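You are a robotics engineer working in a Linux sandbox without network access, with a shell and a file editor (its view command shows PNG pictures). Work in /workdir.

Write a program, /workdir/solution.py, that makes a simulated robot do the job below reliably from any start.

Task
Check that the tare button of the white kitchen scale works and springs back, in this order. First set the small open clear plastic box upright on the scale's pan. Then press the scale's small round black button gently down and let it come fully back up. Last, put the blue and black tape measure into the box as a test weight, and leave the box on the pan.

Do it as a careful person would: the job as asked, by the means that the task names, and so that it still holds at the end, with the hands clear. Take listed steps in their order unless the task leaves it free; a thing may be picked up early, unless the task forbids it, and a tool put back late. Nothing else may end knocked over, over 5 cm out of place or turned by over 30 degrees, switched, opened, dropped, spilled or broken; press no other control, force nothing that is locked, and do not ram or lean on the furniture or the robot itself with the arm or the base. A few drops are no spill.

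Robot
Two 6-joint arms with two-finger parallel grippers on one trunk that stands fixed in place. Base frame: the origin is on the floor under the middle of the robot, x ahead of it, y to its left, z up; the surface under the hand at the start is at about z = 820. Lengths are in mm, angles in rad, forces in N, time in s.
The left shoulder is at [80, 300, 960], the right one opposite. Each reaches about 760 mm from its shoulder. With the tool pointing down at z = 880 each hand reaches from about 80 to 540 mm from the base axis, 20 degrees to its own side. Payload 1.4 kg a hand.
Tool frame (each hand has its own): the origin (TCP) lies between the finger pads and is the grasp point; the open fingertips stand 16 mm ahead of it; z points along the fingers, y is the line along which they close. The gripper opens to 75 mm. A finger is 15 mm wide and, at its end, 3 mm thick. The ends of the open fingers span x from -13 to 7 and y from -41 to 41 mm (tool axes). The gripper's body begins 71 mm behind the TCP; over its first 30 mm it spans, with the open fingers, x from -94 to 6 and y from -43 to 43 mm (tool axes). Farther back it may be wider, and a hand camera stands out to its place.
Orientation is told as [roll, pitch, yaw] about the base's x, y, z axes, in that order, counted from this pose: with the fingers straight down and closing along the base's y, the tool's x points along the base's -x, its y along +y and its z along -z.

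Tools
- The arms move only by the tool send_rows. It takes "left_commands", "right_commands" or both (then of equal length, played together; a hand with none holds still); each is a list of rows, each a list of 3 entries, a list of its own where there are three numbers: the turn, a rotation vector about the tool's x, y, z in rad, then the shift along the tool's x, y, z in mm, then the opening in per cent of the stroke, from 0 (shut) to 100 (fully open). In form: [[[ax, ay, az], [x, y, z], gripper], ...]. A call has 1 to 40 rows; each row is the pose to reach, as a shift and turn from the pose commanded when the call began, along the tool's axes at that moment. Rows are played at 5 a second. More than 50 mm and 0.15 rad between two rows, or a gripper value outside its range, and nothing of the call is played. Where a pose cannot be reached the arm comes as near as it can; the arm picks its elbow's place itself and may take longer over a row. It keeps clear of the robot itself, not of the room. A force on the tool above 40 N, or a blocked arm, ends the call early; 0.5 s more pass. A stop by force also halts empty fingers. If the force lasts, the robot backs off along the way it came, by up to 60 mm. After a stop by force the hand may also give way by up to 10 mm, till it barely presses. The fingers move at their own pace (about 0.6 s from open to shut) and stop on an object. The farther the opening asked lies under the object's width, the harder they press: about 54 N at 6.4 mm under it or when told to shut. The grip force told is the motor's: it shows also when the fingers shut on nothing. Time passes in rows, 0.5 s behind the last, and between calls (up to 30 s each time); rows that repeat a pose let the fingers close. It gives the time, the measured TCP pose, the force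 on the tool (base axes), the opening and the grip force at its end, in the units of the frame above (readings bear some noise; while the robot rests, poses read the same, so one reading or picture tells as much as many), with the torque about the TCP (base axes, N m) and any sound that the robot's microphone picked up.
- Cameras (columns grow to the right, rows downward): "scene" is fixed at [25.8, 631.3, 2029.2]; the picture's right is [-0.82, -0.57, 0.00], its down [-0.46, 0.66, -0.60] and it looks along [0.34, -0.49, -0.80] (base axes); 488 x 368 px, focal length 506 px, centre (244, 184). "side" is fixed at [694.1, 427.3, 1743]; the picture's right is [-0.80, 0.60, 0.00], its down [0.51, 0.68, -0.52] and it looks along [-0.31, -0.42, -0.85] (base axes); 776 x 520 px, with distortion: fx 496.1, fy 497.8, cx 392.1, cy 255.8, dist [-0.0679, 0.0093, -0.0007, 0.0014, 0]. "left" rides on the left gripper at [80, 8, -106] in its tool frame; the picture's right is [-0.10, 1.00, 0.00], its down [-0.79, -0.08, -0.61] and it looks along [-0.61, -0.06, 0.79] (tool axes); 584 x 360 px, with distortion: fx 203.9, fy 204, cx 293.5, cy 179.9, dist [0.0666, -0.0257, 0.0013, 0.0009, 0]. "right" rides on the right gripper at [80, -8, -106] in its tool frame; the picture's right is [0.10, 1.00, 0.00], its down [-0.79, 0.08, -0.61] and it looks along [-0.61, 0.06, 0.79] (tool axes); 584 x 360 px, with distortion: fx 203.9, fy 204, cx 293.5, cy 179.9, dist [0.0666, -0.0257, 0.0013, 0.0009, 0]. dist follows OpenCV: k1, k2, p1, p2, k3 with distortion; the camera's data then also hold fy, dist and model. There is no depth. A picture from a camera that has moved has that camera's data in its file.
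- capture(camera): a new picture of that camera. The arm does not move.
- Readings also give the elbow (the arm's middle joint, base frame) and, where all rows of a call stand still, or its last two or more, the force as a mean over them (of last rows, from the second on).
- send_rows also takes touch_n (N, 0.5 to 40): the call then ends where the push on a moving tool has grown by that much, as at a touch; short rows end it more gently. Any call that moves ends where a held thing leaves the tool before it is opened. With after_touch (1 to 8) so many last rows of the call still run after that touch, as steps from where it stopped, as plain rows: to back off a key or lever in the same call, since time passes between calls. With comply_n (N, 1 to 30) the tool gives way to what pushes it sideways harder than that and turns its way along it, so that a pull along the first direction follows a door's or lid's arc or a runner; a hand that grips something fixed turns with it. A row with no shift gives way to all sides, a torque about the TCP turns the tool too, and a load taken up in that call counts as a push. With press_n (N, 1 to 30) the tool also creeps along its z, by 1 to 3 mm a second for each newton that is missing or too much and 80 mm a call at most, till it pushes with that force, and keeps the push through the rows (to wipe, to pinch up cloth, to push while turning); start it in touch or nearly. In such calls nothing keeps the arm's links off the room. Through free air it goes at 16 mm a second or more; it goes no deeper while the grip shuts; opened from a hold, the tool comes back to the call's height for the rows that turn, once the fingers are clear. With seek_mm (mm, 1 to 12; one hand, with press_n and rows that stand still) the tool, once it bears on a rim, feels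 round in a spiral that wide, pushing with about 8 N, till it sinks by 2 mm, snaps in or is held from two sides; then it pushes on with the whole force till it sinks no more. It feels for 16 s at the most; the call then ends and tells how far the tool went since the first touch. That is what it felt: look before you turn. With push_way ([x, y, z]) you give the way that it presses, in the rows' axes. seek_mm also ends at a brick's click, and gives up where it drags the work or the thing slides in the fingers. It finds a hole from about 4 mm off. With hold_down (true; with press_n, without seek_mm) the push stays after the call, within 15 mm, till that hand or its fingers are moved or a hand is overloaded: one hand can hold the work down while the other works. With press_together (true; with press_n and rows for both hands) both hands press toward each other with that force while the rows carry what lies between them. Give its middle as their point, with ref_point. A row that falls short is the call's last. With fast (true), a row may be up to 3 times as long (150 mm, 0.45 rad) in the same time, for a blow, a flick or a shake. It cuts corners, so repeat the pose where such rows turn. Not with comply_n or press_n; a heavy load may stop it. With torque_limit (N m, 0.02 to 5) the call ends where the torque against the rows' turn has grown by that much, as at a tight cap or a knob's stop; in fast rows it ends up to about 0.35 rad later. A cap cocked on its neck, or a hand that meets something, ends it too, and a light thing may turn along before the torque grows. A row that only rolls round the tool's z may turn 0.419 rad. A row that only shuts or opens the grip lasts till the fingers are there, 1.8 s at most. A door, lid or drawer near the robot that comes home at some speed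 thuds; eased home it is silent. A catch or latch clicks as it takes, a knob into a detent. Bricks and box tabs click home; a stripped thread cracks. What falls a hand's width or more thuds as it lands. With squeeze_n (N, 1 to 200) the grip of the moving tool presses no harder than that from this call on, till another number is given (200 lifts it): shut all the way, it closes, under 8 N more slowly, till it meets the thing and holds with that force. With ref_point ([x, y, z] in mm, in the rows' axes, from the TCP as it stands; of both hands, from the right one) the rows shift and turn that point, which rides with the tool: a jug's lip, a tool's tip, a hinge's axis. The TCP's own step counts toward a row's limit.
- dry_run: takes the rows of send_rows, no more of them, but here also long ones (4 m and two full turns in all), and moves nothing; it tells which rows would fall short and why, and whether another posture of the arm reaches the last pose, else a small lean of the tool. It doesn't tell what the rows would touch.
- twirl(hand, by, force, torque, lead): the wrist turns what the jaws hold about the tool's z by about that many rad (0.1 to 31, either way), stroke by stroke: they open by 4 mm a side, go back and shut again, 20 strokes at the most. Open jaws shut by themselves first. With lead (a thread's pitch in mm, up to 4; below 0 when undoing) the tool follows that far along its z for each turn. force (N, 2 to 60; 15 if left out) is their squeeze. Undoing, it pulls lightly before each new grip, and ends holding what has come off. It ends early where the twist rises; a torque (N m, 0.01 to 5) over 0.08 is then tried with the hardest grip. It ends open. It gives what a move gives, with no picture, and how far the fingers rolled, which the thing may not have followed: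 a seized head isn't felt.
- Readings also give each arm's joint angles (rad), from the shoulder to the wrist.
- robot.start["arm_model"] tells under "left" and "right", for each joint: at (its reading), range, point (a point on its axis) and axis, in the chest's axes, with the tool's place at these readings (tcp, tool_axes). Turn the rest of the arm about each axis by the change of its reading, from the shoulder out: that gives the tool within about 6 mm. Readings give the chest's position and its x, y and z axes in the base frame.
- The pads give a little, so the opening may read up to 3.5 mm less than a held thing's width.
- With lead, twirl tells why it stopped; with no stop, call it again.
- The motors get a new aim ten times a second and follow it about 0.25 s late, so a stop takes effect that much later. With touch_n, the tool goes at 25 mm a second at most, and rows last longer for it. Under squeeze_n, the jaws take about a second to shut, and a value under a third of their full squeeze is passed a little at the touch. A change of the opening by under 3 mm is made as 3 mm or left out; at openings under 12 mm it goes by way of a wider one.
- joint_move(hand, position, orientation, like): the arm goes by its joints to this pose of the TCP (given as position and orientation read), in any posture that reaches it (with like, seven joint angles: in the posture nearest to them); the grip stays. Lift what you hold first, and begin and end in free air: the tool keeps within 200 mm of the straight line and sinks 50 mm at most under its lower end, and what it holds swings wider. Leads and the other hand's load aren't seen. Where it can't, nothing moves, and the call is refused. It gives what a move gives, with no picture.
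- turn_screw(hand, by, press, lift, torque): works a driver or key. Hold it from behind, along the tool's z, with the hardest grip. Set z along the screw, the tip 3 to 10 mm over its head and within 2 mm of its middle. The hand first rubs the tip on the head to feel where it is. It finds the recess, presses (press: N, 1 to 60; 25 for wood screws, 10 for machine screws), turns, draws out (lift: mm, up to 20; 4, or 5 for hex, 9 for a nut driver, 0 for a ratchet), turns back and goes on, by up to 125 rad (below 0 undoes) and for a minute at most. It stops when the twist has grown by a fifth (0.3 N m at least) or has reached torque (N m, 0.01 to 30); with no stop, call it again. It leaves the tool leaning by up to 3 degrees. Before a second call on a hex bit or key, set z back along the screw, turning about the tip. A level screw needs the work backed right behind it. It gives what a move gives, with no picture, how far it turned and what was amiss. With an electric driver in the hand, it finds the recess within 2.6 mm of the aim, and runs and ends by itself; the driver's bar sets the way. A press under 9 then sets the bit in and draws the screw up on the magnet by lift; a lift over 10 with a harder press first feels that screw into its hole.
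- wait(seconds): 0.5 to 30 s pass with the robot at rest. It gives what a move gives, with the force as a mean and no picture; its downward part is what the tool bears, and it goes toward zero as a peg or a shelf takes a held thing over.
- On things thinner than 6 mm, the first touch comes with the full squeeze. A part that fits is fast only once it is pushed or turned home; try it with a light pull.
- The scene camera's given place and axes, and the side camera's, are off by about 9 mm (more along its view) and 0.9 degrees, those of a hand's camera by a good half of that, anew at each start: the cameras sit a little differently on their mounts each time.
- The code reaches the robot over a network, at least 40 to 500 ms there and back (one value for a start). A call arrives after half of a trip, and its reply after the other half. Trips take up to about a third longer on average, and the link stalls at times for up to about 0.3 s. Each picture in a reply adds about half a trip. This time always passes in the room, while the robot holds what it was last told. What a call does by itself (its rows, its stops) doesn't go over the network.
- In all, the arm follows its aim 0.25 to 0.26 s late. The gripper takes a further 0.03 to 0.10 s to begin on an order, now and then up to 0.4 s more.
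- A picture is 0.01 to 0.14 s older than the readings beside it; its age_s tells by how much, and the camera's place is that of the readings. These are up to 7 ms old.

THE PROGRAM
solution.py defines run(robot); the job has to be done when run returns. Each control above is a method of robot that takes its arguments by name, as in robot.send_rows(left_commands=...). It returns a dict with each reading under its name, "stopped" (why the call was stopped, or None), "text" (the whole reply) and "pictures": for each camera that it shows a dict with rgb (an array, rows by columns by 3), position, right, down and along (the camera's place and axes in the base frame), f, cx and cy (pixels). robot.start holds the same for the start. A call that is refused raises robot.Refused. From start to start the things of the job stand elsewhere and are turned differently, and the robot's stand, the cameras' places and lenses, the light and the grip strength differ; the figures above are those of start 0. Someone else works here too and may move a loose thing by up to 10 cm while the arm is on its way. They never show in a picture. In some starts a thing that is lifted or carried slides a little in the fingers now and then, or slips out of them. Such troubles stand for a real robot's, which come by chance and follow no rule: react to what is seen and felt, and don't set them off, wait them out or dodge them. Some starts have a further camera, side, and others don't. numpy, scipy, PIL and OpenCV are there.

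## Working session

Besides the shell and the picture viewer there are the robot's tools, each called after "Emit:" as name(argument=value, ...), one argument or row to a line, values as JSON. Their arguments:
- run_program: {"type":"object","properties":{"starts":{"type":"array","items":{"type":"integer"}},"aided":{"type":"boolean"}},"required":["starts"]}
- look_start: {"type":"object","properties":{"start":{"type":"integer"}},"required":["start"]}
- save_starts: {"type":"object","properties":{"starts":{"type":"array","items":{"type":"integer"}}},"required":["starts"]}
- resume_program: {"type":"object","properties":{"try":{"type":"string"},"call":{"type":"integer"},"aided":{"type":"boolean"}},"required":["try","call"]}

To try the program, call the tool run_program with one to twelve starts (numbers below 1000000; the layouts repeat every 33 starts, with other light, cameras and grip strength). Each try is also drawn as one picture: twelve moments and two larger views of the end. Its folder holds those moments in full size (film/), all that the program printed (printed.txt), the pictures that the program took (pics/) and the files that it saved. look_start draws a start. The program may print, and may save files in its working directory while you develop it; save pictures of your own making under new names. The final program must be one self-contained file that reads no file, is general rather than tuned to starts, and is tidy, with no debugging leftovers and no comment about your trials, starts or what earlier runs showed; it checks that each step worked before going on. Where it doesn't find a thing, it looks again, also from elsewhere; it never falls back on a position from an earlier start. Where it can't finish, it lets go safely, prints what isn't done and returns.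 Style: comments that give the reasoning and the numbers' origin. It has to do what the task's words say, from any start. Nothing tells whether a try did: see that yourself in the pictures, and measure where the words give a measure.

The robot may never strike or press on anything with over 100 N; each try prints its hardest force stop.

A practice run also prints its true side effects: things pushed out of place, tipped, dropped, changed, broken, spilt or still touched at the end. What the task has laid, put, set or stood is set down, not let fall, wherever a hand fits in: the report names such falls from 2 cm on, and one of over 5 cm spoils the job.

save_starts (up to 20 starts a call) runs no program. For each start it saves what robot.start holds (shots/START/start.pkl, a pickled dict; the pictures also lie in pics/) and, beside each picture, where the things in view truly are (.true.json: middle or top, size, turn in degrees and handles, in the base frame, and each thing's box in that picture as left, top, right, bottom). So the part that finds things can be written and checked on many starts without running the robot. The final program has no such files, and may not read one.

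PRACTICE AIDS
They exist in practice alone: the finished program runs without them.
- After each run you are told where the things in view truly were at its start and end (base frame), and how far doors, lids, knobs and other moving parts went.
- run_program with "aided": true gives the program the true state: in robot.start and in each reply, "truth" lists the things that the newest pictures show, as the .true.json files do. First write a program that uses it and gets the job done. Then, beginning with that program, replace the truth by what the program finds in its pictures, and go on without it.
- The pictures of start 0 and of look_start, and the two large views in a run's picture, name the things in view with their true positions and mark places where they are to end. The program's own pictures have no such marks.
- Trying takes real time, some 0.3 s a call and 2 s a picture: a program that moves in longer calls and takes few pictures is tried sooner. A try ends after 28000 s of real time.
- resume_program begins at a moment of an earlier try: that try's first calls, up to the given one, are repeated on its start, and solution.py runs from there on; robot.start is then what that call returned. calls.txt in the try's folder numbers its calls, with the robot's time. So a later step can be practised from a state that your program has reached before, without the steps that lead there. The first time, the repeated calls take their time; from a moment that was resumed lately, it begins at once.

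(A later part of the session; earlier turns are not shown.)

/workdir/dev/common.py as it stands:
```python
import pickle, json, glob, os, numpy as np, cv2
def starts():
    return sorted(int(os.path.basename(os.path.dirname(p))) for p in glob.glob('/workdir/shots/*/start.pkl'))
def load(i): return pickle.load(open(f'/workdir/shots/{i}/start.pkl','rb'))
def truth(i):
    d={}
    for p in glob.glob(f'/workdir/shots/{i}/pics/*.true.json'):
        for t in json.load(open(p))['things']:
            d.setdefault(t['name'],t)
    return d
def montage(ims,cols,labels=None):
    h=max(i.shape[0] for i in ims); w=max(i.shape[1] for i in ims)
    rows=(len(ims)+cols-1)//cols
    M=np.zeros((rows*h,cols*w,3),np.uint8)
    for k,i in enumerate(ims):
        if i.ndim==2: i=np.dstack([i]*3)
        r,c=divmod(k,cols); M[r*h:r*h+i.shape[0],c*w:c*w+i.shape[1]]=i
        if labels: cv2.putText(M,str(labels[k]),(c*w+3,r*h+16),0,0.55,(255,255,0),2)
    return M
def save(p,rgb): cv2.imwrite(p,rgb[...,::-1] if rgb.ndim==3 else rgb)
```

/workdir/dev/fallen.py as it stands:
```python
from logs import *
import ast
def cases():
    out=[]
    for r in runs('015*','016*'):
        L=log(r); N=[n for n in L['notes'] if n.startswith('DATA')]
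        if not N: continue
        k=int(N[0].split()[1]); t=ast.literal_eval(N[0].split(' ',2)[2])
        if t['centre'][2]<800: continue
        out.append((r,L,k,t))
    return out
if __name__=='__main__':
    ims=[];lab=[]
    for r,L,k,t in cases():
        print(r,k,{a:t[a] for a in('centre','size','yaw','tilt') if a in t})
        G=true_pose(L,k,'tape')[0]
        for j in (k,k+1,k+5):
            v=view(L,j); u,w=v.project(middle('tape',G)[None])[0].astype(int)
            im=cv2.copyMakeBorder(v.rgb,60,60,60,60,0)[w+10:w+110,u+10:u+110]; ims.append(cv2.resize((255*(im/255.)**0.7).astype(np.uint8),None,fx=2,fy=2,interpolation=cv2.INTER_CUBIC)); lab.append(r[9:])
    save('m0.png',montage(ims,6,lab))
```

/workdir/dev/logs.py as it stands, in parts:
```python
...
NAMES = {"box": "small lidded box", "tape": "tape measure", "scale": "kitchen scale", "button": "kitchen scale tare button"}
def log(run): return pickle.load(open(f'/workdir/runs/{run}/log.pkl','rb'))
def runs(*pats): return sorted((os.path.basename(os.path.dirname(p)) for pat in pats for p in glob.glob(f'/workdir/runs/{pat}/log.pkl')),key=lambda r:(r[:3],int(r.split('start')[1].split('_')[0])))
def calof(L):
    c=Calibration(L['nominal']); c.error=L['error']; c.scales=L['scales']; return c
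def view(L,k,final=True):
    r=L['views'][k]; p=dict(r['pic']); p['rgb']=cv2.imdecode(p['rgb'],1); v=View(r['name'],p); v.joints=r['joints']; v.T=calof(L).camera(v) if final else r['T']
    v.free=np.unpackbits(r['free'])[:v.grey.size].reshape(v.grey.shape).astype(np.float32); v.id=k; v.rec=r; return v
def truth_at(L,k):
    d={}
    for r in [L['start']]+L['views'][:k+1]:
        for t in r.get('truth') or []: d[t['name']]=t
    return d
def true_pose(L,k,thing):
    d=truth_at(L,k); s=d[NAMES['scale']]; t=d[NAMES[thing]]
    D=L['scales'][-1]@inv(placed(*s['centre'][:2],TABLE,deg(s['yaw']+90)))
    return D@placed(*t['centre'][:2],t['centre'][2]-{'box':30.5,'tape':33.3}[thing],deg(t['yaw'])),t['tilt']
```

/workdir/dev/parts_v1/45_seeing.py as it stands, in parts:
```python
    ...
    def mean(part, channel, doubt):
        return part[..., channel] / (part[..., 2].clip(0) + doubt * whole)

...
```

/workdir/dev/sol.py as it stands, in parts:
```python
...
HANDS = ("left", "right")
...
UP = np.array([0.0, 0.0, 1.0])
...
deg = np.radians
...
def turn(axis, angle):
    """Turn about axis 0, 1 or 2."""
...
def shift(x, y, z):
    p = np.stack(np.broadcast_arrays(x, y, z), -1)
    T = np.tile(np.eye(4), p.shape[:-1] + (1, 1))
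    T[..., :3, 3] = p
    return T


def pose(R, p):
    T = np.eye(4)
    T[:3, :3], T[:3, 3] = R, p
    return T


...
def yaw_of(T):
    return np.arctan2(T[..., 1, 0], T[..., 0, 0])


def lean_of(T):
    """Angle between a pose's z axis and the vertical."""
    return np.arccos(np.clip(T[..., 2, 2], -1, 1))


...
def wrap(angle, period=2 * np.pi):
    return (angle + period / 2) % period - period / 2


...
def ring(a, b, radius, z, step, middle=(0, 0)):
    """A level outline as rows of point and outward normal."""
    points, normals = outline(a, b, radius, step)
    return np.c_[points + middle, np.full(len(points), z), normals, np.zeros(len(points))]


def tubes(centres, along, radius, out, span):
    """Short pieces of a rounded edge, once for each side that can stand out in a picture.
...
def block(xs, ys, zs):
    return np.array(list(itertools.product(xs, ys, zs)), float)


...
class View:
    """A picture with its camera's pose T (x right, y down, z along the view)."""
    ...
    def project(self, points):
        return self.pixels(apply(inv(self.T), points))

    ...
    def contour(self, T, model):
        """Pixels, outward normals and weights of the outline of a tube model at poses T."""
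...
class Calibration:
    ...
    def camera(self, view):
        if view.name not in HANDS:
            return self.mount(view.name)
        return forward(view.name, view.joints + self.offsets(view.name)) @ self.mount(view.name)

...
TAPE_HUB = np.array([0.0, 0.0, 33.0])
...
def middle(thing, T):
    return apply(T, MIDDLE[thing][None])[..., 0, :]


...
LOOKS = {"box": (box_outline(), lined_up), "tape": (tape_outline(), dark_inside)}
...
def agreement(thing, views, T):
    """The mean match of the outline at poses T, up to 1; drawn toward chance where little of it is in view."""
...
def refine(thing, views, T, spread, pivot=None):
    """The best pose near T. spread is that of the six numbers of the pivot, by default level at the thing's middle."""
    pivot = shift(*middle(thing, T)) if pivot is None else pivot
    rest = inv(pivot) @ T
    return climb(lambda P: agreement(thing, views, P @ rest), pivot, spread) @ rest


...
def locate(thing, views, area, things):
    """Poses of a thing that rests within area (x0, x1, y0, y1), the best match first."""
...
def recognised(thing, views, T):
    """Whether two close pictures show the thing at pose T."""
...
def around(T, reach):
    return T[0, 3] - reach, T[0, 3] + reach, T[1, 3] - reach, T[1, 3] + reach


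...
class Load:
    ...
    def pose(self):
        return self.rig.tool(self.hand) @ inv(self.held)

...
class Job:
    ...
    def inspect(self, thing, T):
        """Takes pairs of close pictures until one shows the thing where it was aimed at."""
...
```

Emit:
run_program(
  starts=[100,101,102,103,104,105],
)

```text
start 100: the program ran to its end; ended at 390 s after 176 calls; force stops 0; side effects: none; picture: runs/016_start100/film.png
truly, at the start (base frame, mm): small lidded box middle [532.0, -213.0, 850.0], turned -125.0 degrees; kitchen scale pan top [518.0, 26.0, 838.0], turned -90.0 degrees; kitchen scale tare button middle [414.0, -29.0, 839.0], slid to -0.0 (shut 0.0, open 2.0); tape measure middle [582.0, 246.0, 853.0], turned -171.0 degrees; marker pen middle [470.0, 456.0, 829.0], turned 90.0 degrees; kitchen scale middle [500.0, 26.0, 829.0], turned -90.0 degrees; top packing chest drawer middle [535.0, -100.0, 644.0], slid to 0.0 (shut 0.0, open 368.0); glass storage jar middle [730.0, -174.0, 886.0], turned 90.0 degrees; thread cone middle [745.0, 215.0, 879.0], turned 90.0 degrees; lid middle [730.0, -174.0, 954.0], turned 90.0 degrees; thread cone middle [745.0, 405.0, 879.0], turned 90.0 degrees; thread cone middle [770.0, 320.0, 879.0], turned 90.0 degrees; wide funnel middle [690.0, -14.0, 857.0], turned 90.0 degrees; thread cone middle [770.0, 130.0, 879.0], turned 90.0 degrees; desk lamp cord middle [779.0, -477.0, 848.0]
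truly, at the end (base frame, mm): small lidded box middle [519.0, 28.0, 868.0], turned -171.0 degrees; kitchen scale pan top [518.0, 26.0, 838.0], turned -90.0 degrees; kitchen scale tare button middle [414.0, -29.0, 839.0], slid to -0.0 (shut 0.0, open 2.0); tape measure middle [524.0, 28.0, 875.0], turned -174.0 degrees; marker pen middle [470.0, 456.0, 829.0], turned 90.0 degrees
truly, parts that move: kitchen scale tare button slides from 0 (shut) to 2 (open) mm: -0 at the start, -0 to 2 on the way, -0 at the end; top packing chest drawer slides from 0 (shut) to 368 (open) mm: 0 at the start, 0 to 0 on the way, 0 at the end
The tare button sprang back, and the display shows zero.
Done: the box is on the pan, tared, with the tape measure in it.

start 101: the program ran to its end; ended at 466 s after 196 calls; force stops 0; side effects: none; picture: runs/016_start101/film.png
truly, at the start (base frame, mm): small lidded box middle [596.0, -310.0, 850.0], turned 50.0 degrees; kitchen scale pan top [618.0, -60.0, 838.0], turned -90.0 degrees; kitchen scale tare button middle [514.0, -115.0, 839.0], slid to -0.0 (shut 0.0, open 2.0); tape measure middle [580.0, 119.0, 853.0], turned -135.0 degrees; marker pen middle [570.0, 370.0, 829.0], turned 90.0 degrees; kitchen scale middle [600.0, -60.0, 829.0], turned -90.0 degrees; top packing chest drawer middle [635.0, -50.0, 644.0], slid to 0.0 (shut 0.0, open 368.0); glass storage jar middle [830.0, -260.0, 886.0], turned 90.0 degrees; lid middle [830.0, -260.0, 954.0], turned 90.0 degrees; wide funnel middle [790.0, -100.0, 857.0], turned 90.0 degrees; thread cone middle [845.0, 265.0, 879.0], turned 90.0 degrees
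truly, at the end (base frame, mm): small lidded box middle [620.0, -44.0, 868.0], turned 55.0 degrees; kitchen scale pan top [618.0, -60.0, 838.0], turned -90.0 degrees; kitchen scale tare button middle [514.0, -115.0, 839.0], slid to -0.0 (shut 0.0, open 2.0); tape measure middle [632.0, -40.0, 875.0], turned -127.0 degrees; marker pen middle [570.0, 370.0, 829.0], turned 90.0 degrees
truly, parts that move: kitchen scale tare button slides from 0 (shut) to 2 (open) mm: -0 at the start, -0 to 2 on the way, -0 at the end; top packing chest drawer slides from 0 (shut) to 368 (open) mm: 0 at the start, 0 to 0 on the way, 0 at the end
Looking again, because the box seems to have been moved.
The tare button sprang back, and the display shows zero.
Done: the box is on the pan, tared, with the tape measure in it.

start 102: the program ran to its end; ended at 435 s after 197 calls; force stops 0; side effects: none; picture: runs/016_start102/film.png
truly, at the start (base frame, mm): small lidded box middle [636.0, -291.0, 850.0], turned 102.0 degrees; kitchen scale pan top [690.0, 20.0, 838.0], turned -90.0 degrees; kitchen scale tare button middle [586.0, -35.0, 839.0], slid to -0.0 (shut 0.0, open 2.0); tape measure middle [659.0, 264.0, 853.0], turned -146.0 degrees; marker pen middle [642.0, 450.0, 829.0], turned 90.0 degrees; kitchen scale middle [672.0, 20.0, 829.0], turned -90.0 degrees; top packing chest drawer middle [635.0, -50.0, 644.0], slid to 0.0 (shut 0.0, open 368.0); thread cone middle [845.0, 265.0, 879.0], turned 90.0 degrees
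truly, at the end (base frame, mm): small lidded box middle [674.0, 6.0, 868.0], turned 146.0 degrees; kitchen scale pan top [690.0, 20.0, 838.0], turned -90.0 degrees; kitchen scale tare button middle [586.0, -35.0, 839.0], slid to -0.0 (shut 0.0, open 2.0); tape measure middle [672.0, 6.0, 875.0], turned 150.0 degrees; marker pen middle [642.0, 450.0, 829.0], turned 90.0 degrees
truly, parts that move: kitchen scale tare button slides from 0 (shut) to 2 (open) mm: -0 at the start, -0 to 2 on the way, -0 at the end; top packing chest drawer slides from 0 (shut) to 368 (open) mm: 0 at the start, 0 to 0 on the way, 0 at the end
The tare button sprang back, and the display shows zero.
Done: the box is on the pan, tared, with the tape measure in it.

start 103: the program ran to its end; ended at 378 s after 175 calls; force stops 0; side effects: none; picture: runs/016_start103/film.png
truly, at the start (base frame, mm): small lidded box middle [573.0, -191.0, 850.0], turned -2.0 degrees; kitchen scale pan top [518.0, 42.0, 838.0], turned -90.0 degrees; kitchen scale tare button middle [414.0, -13.0, 839.0], slid to -0.0 (shut 0.0, open 2.0); tape measure middle [562.0, 198.0, 853.0], turned -97.0 degrees; marker pen middle [470.0, 472.0, 829.0], turned 90.0 degrees; kitchen scale middle [500.0, 42.0, 829.0], turned -90.0 degrees; thread cone middle [745.0, 315.0, 879.0], turned 90.0 degrees; glass storage jar middle [730.0, -158.0, 886.0], turned 90.0 degrees; lid middle [730.0, -158.0, 954.0], turned 90.0 degrees; thread cone middle [770.0, 230.0, 879.0], turned 90.0 degrees; desk lamp cord middle [779.0, -377.0, 848.0]; thread cone middle [770.0, 420.0, 879.0], turned 90.0 degrees; thread cone middle [745.0, 505.0, 879.0], turned 90.0 degrees; top packing chest drawer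 middle [535.0, 0.0, 644.0], slid to 0.0 (shut 0.0, open 368.0); wide funnel middle [690.0, 2.0, 857.0], turned 90.0 degrees; desk lamp middle [651.0, -610.0, 1048.0], turned -70.0 degrees
truly, at the end (base frame, mm): small lidded box middle [520.0, 41.0, 868.0], turned -30.0 degrees; kitchen scale pan top [518.0, 42.0, 838.0], turned -90.0 degrees; kitchen scale tare button middle [414.0, -13.0, 839.0], slid to -0.0 (shut 0.0, open 2.0); tape measure middle [524.0, 41.0, 875.0], turned -30.0 degrees; marker pen middle [470.0, 472.0, 829.0], turned 90.0 degrees
truly, parts that move: kitchen scale tare button slides from 0 (shut) to 2 (open) mm: -0 at the start, -0 to 2 on the way, -0 at the end; top packing chest drawer slides from 0 (shut) to 368 (open) mm: 0 at the start, 0 to 0 on the way, 0 at the end; desk lamp switch slides from 0 (shut) to 2 (open) mm: -0 at the start, -0 to -0 on the way, -0 at the end
The tare button sprang back, and the display shows zero.
Done: the box is on the pan, tared, with the tape measure in it.

start 104: the program ran to its end; ended at 378 s after 176 calls; force stops 0; side effects: none; picture: runs/016_start104/film.png
truly, at the start (base frame, mm): small lidded box middle [591.0, -204.0, 850.0], turned -134.0 degrees; kitchen scale pan top [568.0, 29.0, 838.0], turned -90.0 degrees; kitchen scale tare button middle [464.0, -26.0, 839.0], slid to -0.0 (shut 0.0, open 2.0); tape measure middle [480.0, 195.0, 853.0], turned 3.0 degrees; marker pen middle [520.0, 459.0, 829.0], turned 90.0 degrees; kitchen scale middle [550.0, 29.0, 829.0], turned -90.0 degrees; top packing chest drawer middle [585.0, -100.0, 644.0], slid to 0.0 (shut 0.0, open 368.0); glass storage jar middle [780.0, -171.0, 886.0], turned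 90.0 degrees; thread cone middle [795.0, 215.0, 879.0], turned 90.0 degrees; lid middle [780.0, -171.0, 954.0], turned 90.0 degrees; thread cone middle [795.0, 405.0, 879.0], turned 90.0 degrees; thread cone middle [820.0, 320.0, 879.0], turned 90.0 degrees; wide funnel middle [740.0, -11.0, 857.0], turned 90.0 degrees
truly, at the end (base frame, mm): small lidded box middle [571.0, 30.0, 868.0], turned 170.0 degrees; kitchen scale pan top [568.0, 29.0, 838.0], turned -90.0 degrees; kitchen scale tare button middle [464.0, -26.0, 839.0], slid to -0.0 (shut 0.0, open 2.0); tape measure middle [568.0, 31.0, 875.0], turned -9.0 degrees; marker pen middle [520.0, 459.0, 829.0], turned 90.0 degrees
truly, parts that move: kitchen scale tare button slides from 0 (shut) to 2 (open) mm: -0 at the start, -0 to 2 on the way, -0 at the end; top packing chest drawer slides from 0 (shut) to 368 (open) mm: 0 at the start, 0 to 0 on the way, 0 at the end
The tare button sprang back, and the display shows zero.
Done: the box is on the pan, tared, with the tape measure in it.

start 105: the program ran to its end; ended at 363 s after 184 calls; force stops 0; side effects: none; picture: runs/016_start105/film.png
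truly, at the start (base frame, mm): small lidded box middle [526.0, -284.0, 850.0], turned 121.0 degrees; kitchen scale pan top [585.0, -30.0, 838.0], turned -90.0 degrees; kitchen scale tare button middle [481.0, -85.0, 839.0], slid to -0.0 (shut 0.0, open 2.0); tape measure middle [601.0, 309.0, 853.0], turned -70.0 degrees; marker pen middle [537.0, 400.0, 829.0], turned 90.0 degrees; kitchen scale middle [567.0, -30.0, 829.0], turned -90.0 degrees
truly, at the end (base frame, mm): small lidded box middle [582.0, -34.0, 868.0], turned 150.0 degrees; kitchen scale pan top [585.0, -30.0, 838.0], turned -90.0 degrees; kitchen scale tare button middle [481.0, -85.0, 839.0], slid to -0.0 (shut 0.0, open 2.0); tape measure middle [584.0, -33.0, 875.0], turned -31.0 degrees; marker pen middle [537.0, 400.0, 829.0], turned 90.0 degrees
truly, parts that move: kitchen scale tare button slides from 0 (shut) to 2 (open) mm: -0 at the start, -0 to 2 on the way, -0 at the end; top packing chest drawer slides from 0 (shut) to 368 (open) mm: 0 at the start, 0 to 0 on the way, 0 at the end
The tare button sprang back, and the display shows zero.
Done: the box is on the pan, tared, with the tape measure in it.
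```

```bash
cd /workdir/dev; cp ../solution.py solution_v2.py; cp -r parts parts_v2; export OMP_NUM_THREADS=1; sed -i "s/runs('015\*','016\*')/runs('015*','017*')/" fallen.py; python fallen.py; cat f2.py
```

```text
015_start3305 46 {'centre': [473.0, 216.0, 853.0], 'size': [72.0, 32.0, 67.0], 'yaw': 5.0, 'tilt': 1}
015_start6601 52 {'centre': [486.0, 177.0, 836.0], 'size': [72.0, 32.0, 67.0], 'yaw': -135.0, 'tilt': 90}
015_start6619 51 {'centre': [566.0, 51.0, 853.0], 'size': [72.0, 32.0, 67.0], 'yaw': -31.0, 'tilt': 1}
015_start9907 51 {'centre': [537.0, 81.0, 836.0], 'size': [72.0, 32.0, 67.0], 'yaw': -44.0, 'tilt': 90}
015_start9911 53 {'centre': [519.0, 275.0, 836.0], 'size': [72.0, 32.0, 67.0], 'yaw': -10.0, 'tilt': 90}
015_start9920 55 {'centre': [540.0, 206.0, 836.0], 'size': [72.0, 32.0, 67.0], 'yaw': 125.0, 'tilt': 90}
015_start13206 55 {'centre': [574.0, -18.0, 858.0], 'size': [72.0, 32.0, 67.0], 'yaw': -35.0, 'tilt': 90}
015_start13222 54 {'centre': [562.0, 116.0, 836.0], 'size': [72.0, 32.0, 67.0], 'yaw': 165.0, 'tilt': 90}
from tube import *
C=[c for c in pickle.load(open('close.pkl','rb')) if c['th']=='tape' and c['kind'] in('find','hover','48','grasp')]
items=[[v,c['G']] for c in C for v in c['vs']]; p=np.array([34.5,16,3.5,5,34.4,.5]); CFG.update(rounds=7,tries=100,elite=12,lam=.03)
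for it in range(3):
    M=tape_tubes(p); sol.MATCH['tape']=lambda v,T:tmatch(v,T,M,(2,.02))
    fits=[]
    for v,G in items:
        P=pose(v.T[:3,:3],middle('tape',G)); fits.append((v,refine('tape',[v],G,[2,2,.7,.01,.01,.01],P)))
    f=lambda q:np.mean([tmatch(v,T,m)[0] for m in [tape_tubes(q)] for v,T in fits])
    for i in range(len(p)):
        ds=np.array([-1,-.5,0,.5,1])*(2 if i in(2,3) else 1)*.8**it; s=[f(p+np.eye(len(p))[i]*d) for d in ds]; p[i]+=ds[np.argmax(s)]
    print(p,f(p),len(M))
ims=[]
for v,T in fits[::9][:12]:
    at,n,val,l=contour(v,T,M); c=v.project(middle('tape',T)[None])[0]; o=np.clip(c-75,0,[584-150,360-150]).astype(int)
    im=cv2.resize((255*(v.rgb[o[1]:o[1]+150,o[0]:o[0]+150]/255)**.6).astype(np.uint8),None,fx=2,fy=2,interpolation=cv2.INTER_CUBIC)
    for q in at[val>.5]: cv2.circle(im,tuple(((q-o+.5)*2-.5).round().astype(int).tolist()),1,(255,255,0),-1)
    ims.append(im)
save('m0.png',montage(ims,4))
```

View /workdir/runs/016_start102/film.png

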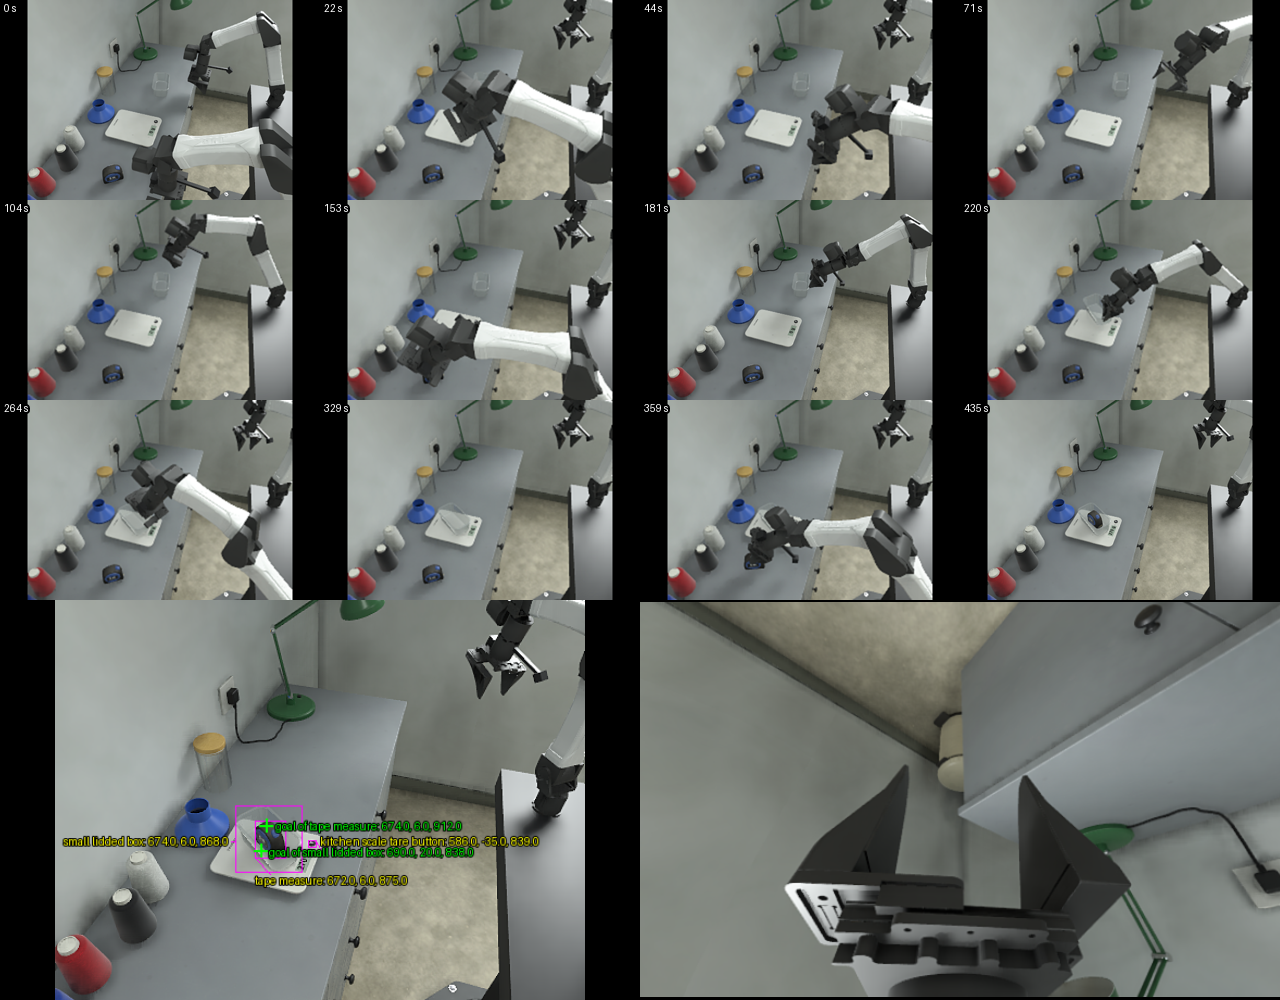

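```bash
cd /workdir/dev; export OMP_NUM_THREADS=1; cat > fall_cache.py <<'E'
# pairs of close views of a tape that is not standing free (from the logs) -> fall.pkl (small: png crops kept whole)
from logs import *
out=[]
for r in runs(*sys.argv[1:]):
    L=log(r); V=L['views']; groups={}
    for k,rec in enumerate(V):
        if rec['name'] not in HANDS or 'look_at' not in rec['stack'] or 'calibrate' in rec['stack'] or 'survey' in rec['stack']: continue
        d=truth_at(L,k); t=d.get(NAMES['tape'])
        if not t or t['centre'][2]<800 or not any(x['name']==NAMES['tape'] for x in rec['truth'] or []): continue
        if t['tilt']<10 and '015' not in r: continue
        b=d[NAMES['box']]
        groups.setdefault((tuple(t['centre']),t['yaw'],t['tilt'],tuple(b['centre'])),[]).append(k)
    for key,ks in groups.items():
        G=true_pose(L,ks[0],'tape')[0]; c=middle('tape',G)
        ks=[k for k in ks if np.linalg.norm(V[k]['T'][:3,3]-c)<330 and (lambda p:20<p[0]<564 and 20<p[1]<340)(view(L,k).project(c[None])[0])][:8]
        if len(ks)<2 or (key[2]<10 and ks[0]<40): continue
        B,bt=true_pose(L,ks[0],'box')
        out.append(dict(run=r,ks=ks,c=c,yaw=np.degrees(yaw_of(G)),tilt=key[2],box=B,boxtilt=bt,scale=L['scales'][-1],recs=[{**{a:V[k][a] for a in('name','pic','joints','free')},'T':calof(L).camera(view(L,k))} for k in ks]))
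        print(r,ks,c,round(out[-1]['yaw']),key[2],'box',B[:3,3],bt)
pickle.dump(out,open('fall_%s.pkl'%sys.argv[1][:3],'wb'))
E
python fall_cache.py '012*' '011*' ; python fall_cache.py '014*'; python fall_cache.py '015*'; ls -la fall_*.pkl
```

```text
012_start31 [66, 68, 69, 70, 71, 72, 73, 82] [528.9  43.4 874.7] -46 155 box [520.9  75.7 837.5] 0
014_start6601 [57, 58, 59, 60] [512.8 166.9 835.7] -121 90 box [520.5  14.7 837.5] 0
014_start6601 [69, 70] [515.7 162.9 835.7] -121 90 box [520.5  14.7 837.5] 0
014_start6601 [86, 88, 89] [525.3   5.6 857.7] -171 90 box [524.3   6.6 837.5] 0
014_start13220 [73, 74, 75, 76] [527.2  -8.4 874.7] 161 52 box [546.1 -14.8 837.5] 0
015_start3305 [46, 47, 48, 49, 50, 51, 52, 53] [472.2 213.  852.7] 5 1 box [569.6  28.1 837.5] 0
015_start6601 [52, 53, 54, 56, 57, 58, 59] [494.8 171.8 835.7] -136 90 box [521.5  22.1 837.5] 0
015_start6619 [51, 52, 55, 56, 58] [573.4  29.7 852.7] -34 1 box [ 570.3 -109.3  837.5] 0
015_start9907 [51, 52, 53, 54, 55, 56, 57] [534.9  81.8 835.7] -44 90 box [516.4 -66.3 837.5] 0
015_start9911 [53, 54, 55, 56, 58, 59, 60] [538.3 267.1 835.7] -11 90 box [538.4 126.1 837.5] 0
015_start9920 [55, 56, 57, 59, 60, 61] [551.2 193.4 835.7] 124 90 box [545.6 -43.6 837.5] 0
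015_start13206 [55, 56, 57, 58, 59, 60, 61, 62] [575.5  -9.7 857.7] -34 90 box [583.6 -15.6 837.5] 0
015_start13222 [54, 55, 57, 58, 59, 60, 61] [560.7 119.3 835.7] 165 90 box [568.5 -13.7 837.5] 0
015_start13232 [60, 61] [594.1  76.1 835.7] -19 90 box [627.3 -95.5 837.5] 0
-rw-r--r-- 1 agent agent  2065187 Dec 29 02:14 fall_012.pkl
-rw-r--r-- 1 agent agent  3697771 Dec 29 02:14 fall_014.pkl
-rw-r--r-- 1 agent agent 17007061 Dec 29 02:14 fall_015.pkl
```

```bash
cd /workdir/dev; export OMP_NUM_THREADS=1; cat > g1.py <<'E'
from logs import *
import sol
def load_cases():
    C=[c for p in sorted(glob.glob('fall_*.pkl')) for c in pickle.load(open(p,'rb'))]
    return C
def mk(r):
    p=dict(r['pic']); p['rgb']=cv2.imdecode(p['rgb'],1); v=View(r['name'],p); v.T=r['T']; v.joints=r['joints']
    v.free=np.unpackbits(r['free'])[:v.grey.size].reshape(v.grey.shape).astype(np.float32); return v
def err(c,T):
    m=middle('tape',T); 
    return f"d{m-c['c']} yaw {wrap(np.degrees(yaw_of(T))-c['yaw'],180):4.0f} tilt {np.degrees(lean_of(T)):3.0f}/{c['tilt']}"
if __name__=='__main__':
  for c in load_cases():
    V=[mk(r) for r in c['recs']]; W={'scale':c['scale'],'box':c['box']}
    for i in range(0,len(V)-1,2):
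        t0=time.time(); vs=V[i:i+2]
        F=locate('tape',vs,around(shift(*c['c']),130),W)
        print(c['run'],i,err(c,F[0]),f"{agreement('tape',vs,F[0]):.2f} {recognised('tape',vs,F[0])} {time.time()-t0:.1f}s")
E
python g1.py
```

```text
012_start31 0 d[ 3.2 -3.2 -0.2] yaw    1 tilt   0/155 0.77 True 0.7s
012_start31 2 d[-2.7  3.6 -0.2] yaw   -1 tilt   0/155 0.61 False 0.7s
012_start31 4 d[19.3 -5.9 -0.3] yaw    1 tilt   7/155 0.49 False 0.7s
012_start31 6 d[ 3.9  0.4 -0.2] yaw    2 tilt   0/155 0.66 True 0.7s
014_start6601 0 d[0.4 0.  1.8] yaw    2 tilt  90/90 0.81 True 0.7s
014_start6601 2 d[0.3 1.1 1.8] yaw    0 tilt  90/90 0.90 True 0.7s
014_start6601 0 d[1.  0.1 1.8] yaw    2 tilt  90/90 0.86 True 0.7s
014_start6601 0 d[-1.1  2.6  1.3] yaw   -5 tilt  90/90 0.70 True 0.7s
014_start13220 0 d[-3.3 -3.7 -0.2] yaw  -11 tilt   0/52 0.50 False 0.7s
014_start13220 2 d[ -0.1  -2.6 -15.7] yaw   -4 tilt  90/52 0.74 True 0.7s
015_start3305 0 d[-2.9  1.   0.3] yaw   -1 tilt   0/1 0.82 True 0.7s
015_start3305 2 d[-2.5  4.2  0.3] yaw    0 tilt   0/1 0.75 True 0.7s
015_start3305 4 d[-2.4  1.3  0.3] yaw   -1 tilt   0/1 0.68 True 0.7s
015_start3305 6 d[-2.7  2.7  0.3] yaw   -1 tilt   0/1 0.78 True 0.7s
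015_start6601 0 d[ 3.4 -2.2  1.8] yaw  -14 tilt  90/90 0.61 False 0.7s
015_start6601 2 d[1.2 1.7 1.8] yaw   -2 tilt  90/90 0.92 True 0.7s
015_start6601 4 d[-0.6 -2.   1.8] yaw   71 tilt  90/90 0.55 False 0.7s
015_start6619 0 d[ 2.  -1.4  0.3] yaw    1 tilt   0/1 0.85 True 0.7s
015_start6619 2 d[-0.8  0.4  0.3] yaw    3 tilt   0/1 0.82 True 0.7s
015_start9907 0 d[-0.3  2.6  1.8] yaw   -8 tilt  90/90 0.76 True 0.7s
015_start9907 2 d[-5.6  4.3  1.8] yaw   85 tilt  90/90 0.65 True 0.7s
015_start9907 4 d[0.4 1.9 1.8] yaw   -4 tilt  90/90 0.88 True 0.7s
015_start9911 0 d[ 1.4 -0.3  1.8] yaw    1 tilt  90/90 0.93 True 0.7s
015_start9911 2 d[ 1.4 -1.1  1.8] yaw    2 tilt  90/90 0.95 True 0.7s
015_start9911 4 d[ 0.4 -0.5  1.8] yaw    3 tilt  90/90 0.95 True 0.7s
015_start9920 0 d[-1.8  2.1  1.8] yaw   -1 tilt  90/90 0.95 True 0.7s
015_start9920 2 d[-1.6  1.5  1.8] yaw   -1 tilt  90/90 0.94 True 0.7s
015_start9920 4 d[-2.3  1.5  1.8] yaw   -1 tilt  90/90 0.96 True 0.7s
015_start13206 0 d[ 0.4 -1.6  1.3] yaw    0 tilt  90/90 0.96 True 0.7s
015_start13206 2 d[-0.1 -1.5  1.3] yaw   -0 tilt  90/90 0.74 True 0.7s
015_start13206 4 d[ 1.3 -1.6  1.3] yaw   -0 tilt  90/90 0.87 True 0.7s
015_start13206 6 d[2.1 0.  1.3] yaw    2 tilt  90/90 0.75 True 0.7s
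015_start13222 0 d[-2.3  1.1  1.8] yaw   -7 tilt  90/90 0.76 True 0.7s
015_start13222 2 d[-10.6 -21.6  17.3] yaw   16 tilt   0/90 0.50 False 0.7s
015_start13222 4 d[-1.8 -1.5  1.8] yaw   12 tilt  90/90 0.69 True 0.8s
015_start13232 0 d[ 0.3 19.1 17.3] yaw    3 tilt   0/90 0.55 False 0.8s
```

```bash
cd /workdir/dev; export OMP_NUM_THREADS=1; cat > g2.py <<'E'
from g1 import *
def free_fit(c,V):
    best=None
    for flip in (0,np.pi):
      for s in (1,-1):
        T=shift(*c['c'])@turn(2,deg(c['yaw'])+flip)@turn(0,s*deg(c['tilt']))@shift(*-TAPE_HUB)
        T=refine('tape',V,T,[3,3,2,.05,.05,.05]); a=agreement('tape',V,T)
        if best is None or a>best[0]: best=(a,T)
    return best[1]
def crop(v,T,half=50,z=2.5,col=(255,255,0)):
    c=v.project(middle('tape',T)[None])[0]; o=np.clip(c-half,0,[584-2*half,360-2*half]).astype(int)
    im=cv2.resize((255*(v.rgb[o[1]:o[1]+2*half,o[0]:o[0]+2*half]/255)**.7).astype(np.uint8),None,fx=z,fy=z,interpolation=cv2.INTER_CUBIC)
    at,n,w=v.contour(T,LOOKS['tape'][0])
    for q in at[w>0.3*w.max()]: cv2.circle(im,tuple(((q-o+.5)*z-.5).round().astype(int).tolist()),1,col,-1)
    return im
if __name__=='__main__':
  C=load_cases(); ims=[];lab=[]
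  for c in C:
    if c['run'] not in('015_start6601','015_start9907','015_start13222','015_start13232','012_start31','014_start13220'): continue
    V=[mk(r) for r in c['recs']]; T=free_fit(c,V); print(c['run'],err(c,T),[round(float(agreement('tape',[v],T)),2) for v in V])
    pick={'015_start6601':[0,1,4,5],'015_start9907':[0,1,2,3],'015_start13222':[2,3,4,5],'015_start13232':[0,1],'012_start31':[2,4,5],'014_start13220':[0,1,2]}[c['run']]
    for i in pick: ims.append(crop(V[i],T)); lab.append(f"{c['run'][9:]} {i} {V[i].name[0]}")
  save('m0.png',montage(ims,5,lab))
E
python g2.py
```

```text
012_start31 d[1.9 9.5 1.5] yaw    3 tilt 159/155 [0.49, 0.69, 0.4, 0.57, 0.48, 0.43, 0.69, 0.63]
014_start13220 d[ 0.1 -0.7  1.1] yaw    0 tilt  50/52 [0.86, 0.72, 0.87, 0.87]
015_start6601 d[1.4 0.4 0.8] yaw    0 tilt  90/90 [0.82, 0.78, 0.82, 0.82, 0.78, 0.83, 0.82]
015_start9907 d[ 0.   3.  -0.5] yaw    0 tilt  91/90 [0.62, 0.78, 0.68, 0.64, 0.75, 0.83, 0.68]
015_start13222 d[-1.6  0.7  3.2] yaw   -1 tilt  89/90 [0.76, 0.61, 0.51, 0.62, 0.64, 0.67, 0.65]
015_start13232 d[-2.2  2.4  1. ] yaw    1 tilt  89/90 [0.74, 0.78]
```

View /workdir/dev/m0.png

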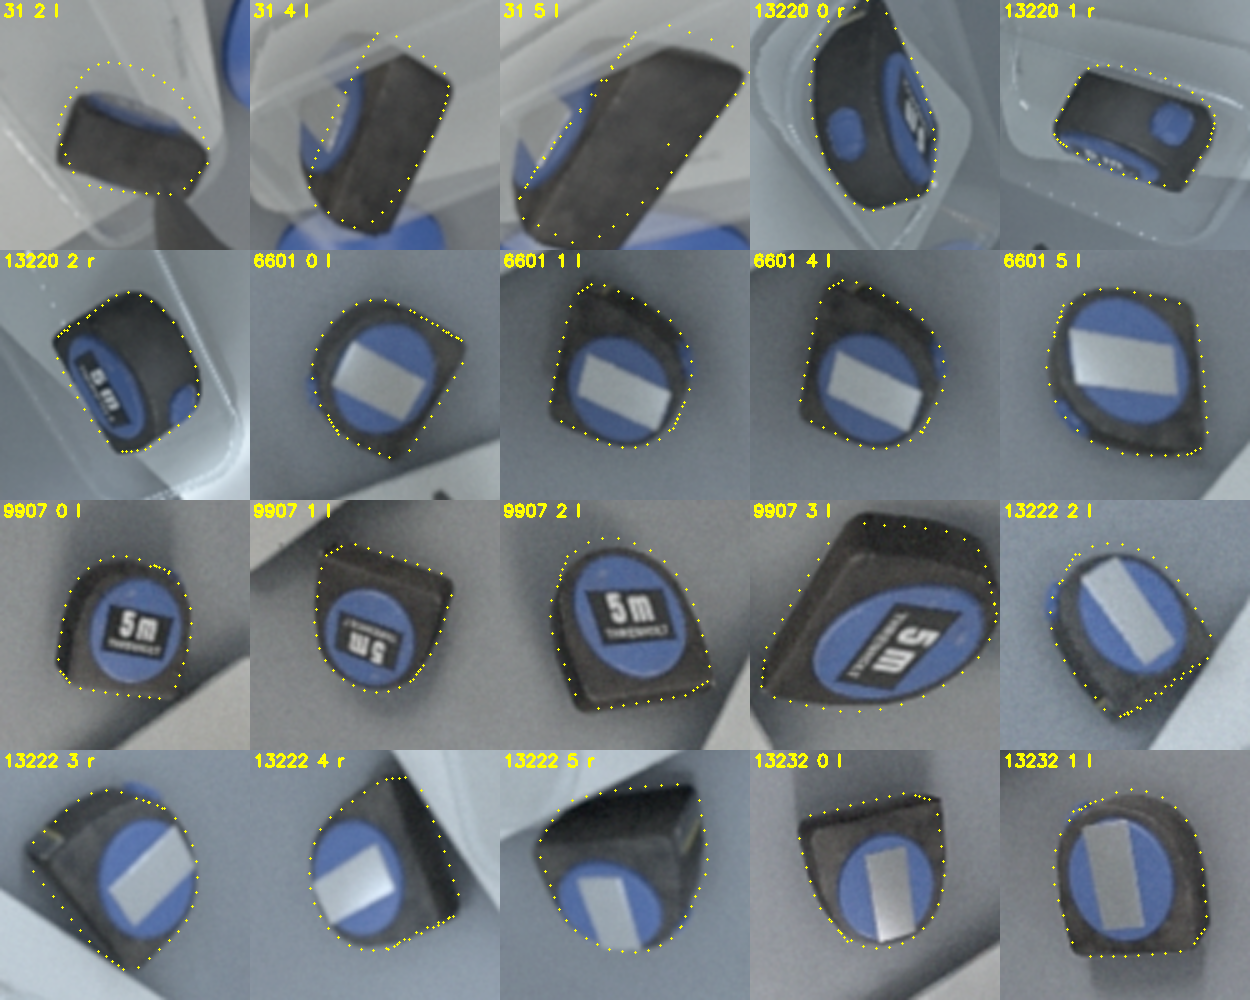

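```bash
cd /workdir/dev; export OMP_NUM_THREADS=1; cat > norm_cache.py <<'E'
# pairs from inspect() in normal runs -> norm_XXX.pkl
from logs import *
import re
out=[]
for r in runs(*sys.argv[2:]):
    L=log(r); V=L['views']; ks=[k for k,x in enumerate(V) if 'inspect' in x['stack']]
    notes=[(int(re.search(r' v(\d+)\]',n).group(1)),n) for n in L['notes'] if '] inspect' in n]
    for k0,n in notes:
        th='tape' if "['tape']" in n else 'box'
        if k0 not in ks or k0+1 not in ks: continue
        G,tilt=true_pose(L,k0+1,th); c=middle(th,G)
        if not all((lambda p:20<p[0]<564 and 20<p[1]<340)(view(L,k).project(c[None])[0]) for k in(k0,k0+1)): continue
        if true_pose(L,k0,th)[0].tolist()!=G.tolist(): continue
        out.append(dict(run=r,th=th,ks=[k0,k0+1],c=c,yaw=np.degrees(yaw_of(G)),tilt=tilt,box=true_pose(L,k0+1,'box')[0],scale=L['scales'][-1],recs=[{**{a:V[k][a] for a in('name','pic','joints','free')},'T':calof(L).camera(view(L,k))} for k in (k0,k0+1)]))
print(len(out),sum(c['th']=='tape' for c in out))
pickle.dump(out,open('norm_%s.pkl'%sys.argv[1],'wb'))
E
python norm_cache.py a '010*' '011*'; python norm_cache.py b '012_start[23]*';python norm_cache.py c '012_start4*' '013*'; ls -la norm_*pkl
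cat > g3.py <<'E'
from g1 import *
def norm_cases(th):
    return [c for p in sorted(glob.glob('norm_*.pkl')) for c in pickle.load(open(p,'rb')) if c['th']==th]
def pairs(C):
    for c in C:
        V=[mk(r) for r in c['recs']]
        for i in range(0,len(V)-1,2): yield c,i,V[i:i+2]
def bad(c,T,th='tape'):
    d=np.linalg.norm(middle(th,T)-c['c']); dy=abs(wrap(np.degrees(yaw_of(T))-c['yaw'],180)); dt=abs(np.degrees(lean_of(T))-c['tilt'])
    return d,dy,dt
def evaluate(C,th='tape',loc=None,verbose=False):
    R=[]
    for c,i,vs in pairs(C):
        W={'scale':c['scale']}
        if th=='tape': W['box']=c['box']
        t0=time.time(); T=(loc or sol.locate)(th,vs,around(shift(*c['c']),130),W)[0]; t=time.time()-t0
        a=float(sol.agreement(th,vs,T)); ok=sol.recognised(th,vs,T); e=bad(c,T,th); R.append((*e,a,ok,t))
        if verbose or e[0]>6 or e[1]>8 or e[2]>6 or not ok: print(c['run'],c['ks'][i],f"d {e[0]:.1f} yaw {e[1]:.0f} tilt {np.degrees(lean_of(T)):.0f}/{c['tilt']} a {a:.2f} {ok}")
    R=np.array(R,float); print(th,len(R),'mean d %.2f yaw %.2f tilt %.2f a %.3f ok %.2f t %.1f'%tuple(R.mean(0)),'a min %.2f'%R[:,3].min())
if __name__=='__main__':
    if 'f' in sys.argv[1]: evaluate(load_cases())
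    if 't' in sys.argv[1]: evaluate(norm_cases('tape'))
    if 'b' in sys.argv[1]: evaluate(norm_cases('box'),'box')
E
python g3.py ftb
```

```text
48 20
44 19
32 14
-rw-r--r-- 1 agent agent 27803577 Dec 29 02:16 norm_a.pkl
-rw-r--r-- 1 agent agent 24429898 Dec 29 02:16 norm_b.pkl
-rw-r--r-- 1 agent agent 18719134 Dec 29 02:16 norm_c.pkl
012_start31 66 d 4.6 yaw 1 tilt 0/155 a 0.77 True
012_start31 69 d 4.5 yaw 1 tilt 0/155 a 0.61 False
012_start31 71 d 20.2 yaw 1 tilt 7/155 a 0.49 False
012_start31 73 d 3.9 yaw 2 tilt 0/155 a 0.66 True
014_start13220 73 d 4.9 yaw 11 tilt 0/52 a 0.50 False
014_start13220 75 d 15.9 yaw 4 tilt 90/52 a 0.74 True
015_start6601 52 d 4.4 yaw 14 tilt 90/90 a 0.61 False
015_start6601 57 d 2.7 yaw 71 tilt 90/90 a 0.55 False
015_start9907 51 d 3.2 yaw 8 tilt 90/90 a 0.76 True
015_start9907 53 d 7.3 yaw 85 tilt 90/90 a 0.65 True
015_start13222 57 d 29.6 yaw 16 tilt 0/90 a 0.50 False
015_start13222 59 d 2.9 yaw 12 tilt 90/90 a 0.69 True
015_start13232 60 d 25.8 yaw 3 tilt 0/90 a 0.55 False
tape 36 mean d 5.30 yaw 7.54 tilt 24.70 a 0.767 ok 0.81 t 0.7 a min 0.49
012_start31 68 d 6.3 yaw 6 tilt 6/155 a 0.66 True
012_start31 82 d 2.0 yaw 0 tilt 0/155 a 0.68 True
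012_start43 18 d 6.8 yaw 1 tilt 0/1 a 0.82 True
012_start43 80 d 7.4 yaw 1 tilt 0/1 a 0.81 True
tape 53 mean d 2.59 yaw 1.19 tilt 6.69 a 0.881 ok 1.00 t 0.7 a min 0.66
010_start0 16 d 7.8 yaw 0 tilt 0/0 a 0.63 True
011_start4 23 d 6.7 yaw 0 tilt 0/0 a 0.80 True
012_start34 16 d 9.3 yaw 1 tilt 0/0 a 0.64 True
box 71 mean d 2.89 yaw 0.70 tilt 0.00 a 0.620 ok 1.00 t 0.8 a min 0.47
```

```bash
cd /workdir/dev; export OMP_NUM_THREADS=1; cat > g4.py <<'E'
from g3 import *; from g2 import free_fit,crop
def model(p):
    R,half,e,taper,foot,fe,wide=p   # radius, half thickness, edge radius, taper, foot depth under hub, foot edge radius, half length at the foot
    radius,across,rows=R-e,np.array([0.,1,0]),[]
    top=ring(radius,radius,radius,0,7)[:,[0,2,1,3,5,4]]; top=top[top[:,2]>0]
    low=ring(wide-e,foot-e,0.1,0,7)[:,[0,2,1,3,5,4]]; low=low[low[:,2]<0]
    side=np.abs(low[:,3])>.5; low[side,0]=np.sign(low[side,0])*(radius+(wide-R)*(-low[side,2]/(foot-e)))
    points,normals=np.split(np.vstack([top,low]),2,axis=1)
    h=half-e-taper*(np.linalg.norm(points,axis=1,keepdims=True)-radius)
    steps=(-10,-3.5,3.5,10)
    parts=[tubes(block([0],steps,TAPE_HUB[2:]),7*across,R,UP,deg(90))]
    for s in(-1,1):
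        parts+=[tubes(TAPE_HUB+points+s*h*across,7*np.cross(across,normals),e,normals+s*across,deg(45)),
                tubes(block([s*(wide-fe)],steps,[33-foot+fe]),7*across,fe,np.array([s,0,-1]),deg(45))]
    return np.vstack(parts)
if __name__=='__main__':
  items=[]
  for c in load_cases():
    if c['tilt']>100 or c['tilt']<10: continue
    V=[mk(r) for r in c['recs']]; T=free_fit(c,V)
    if c['tilt']==90:
        T=shift(*middle('tape',T)[:2],c['c'][2])@turn(2,yaw_of(T))@turn(0,np.sign(T[2,1])*np.pi/2)@shift(*-TAPE_HUB)
    items+=[(v,T,'l') for v in V[:5]]
  for c,i,vs in list(pairs([c for c in norm_cases('tape') if c['tilt']<5]))[::2]:
    T=refine('tape',vs,shift(*c['c'])@turn(2,deg(c['yaw']))@shift(*-TAPE_HUB),[3,3,0,0,0,.03]); items+=[(v,T,'s') for v in vs]
  print(len(items))
  p=np.array([34.5,17.5,5,.2,34.5,5,34.5]); unit=np.array([1,1,1.5,.08,1,2,1])
  for it in range(3):
    sol.LOOKS['tape']=(model(p),dark_inside)
    fits=[(v,refine('tape',[v],T,[2,2,.7,.01,.01,.01],pose(v.T[:3,:3],middle('tape',T))),k) for v,T,k in items]
    def f(q,kind='ls'):
        sol.LOOKS['tape']=(model(q),dark_inside); return np.mean([agreement('tape',[v],T) for v,T,k in fits if k in kind])
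    print('start',f(p,'l'),f(p,'s'))
    for i in range(len(p)):
        ds=np.array([-1,-.5,0,.5,1])*unit[i]*.8**it; s=[f(p+np.eye(len(p))[i]*d) for d in ds]; p[i]+=ds[np.argmax(s)]
    print(p.round(2).tolist(),f(p,'l'),f(p,'s'))
E
python g4.py
```

```text
97
start 0.7899482981351021 0.8319033082594512
[34.5, 17.5, 5.0, 0.12, 34.0, 3.0, 35.5] 0.7979176015176773 0.832749810262511
start 0.7988325737309635 0.8349658132495961
[34.5, 17.5, 5.0, 0.12, 34.0, 3.8, 36.3] 0.8005526427668697 0.8356811138276365
start 0.8010200609569935 0.8365798224507652
[34.5, 17.5, 5.0, 0.12, 34.0, 5.08, 36.3] 0.8012460922677526 0.837081640595112
```

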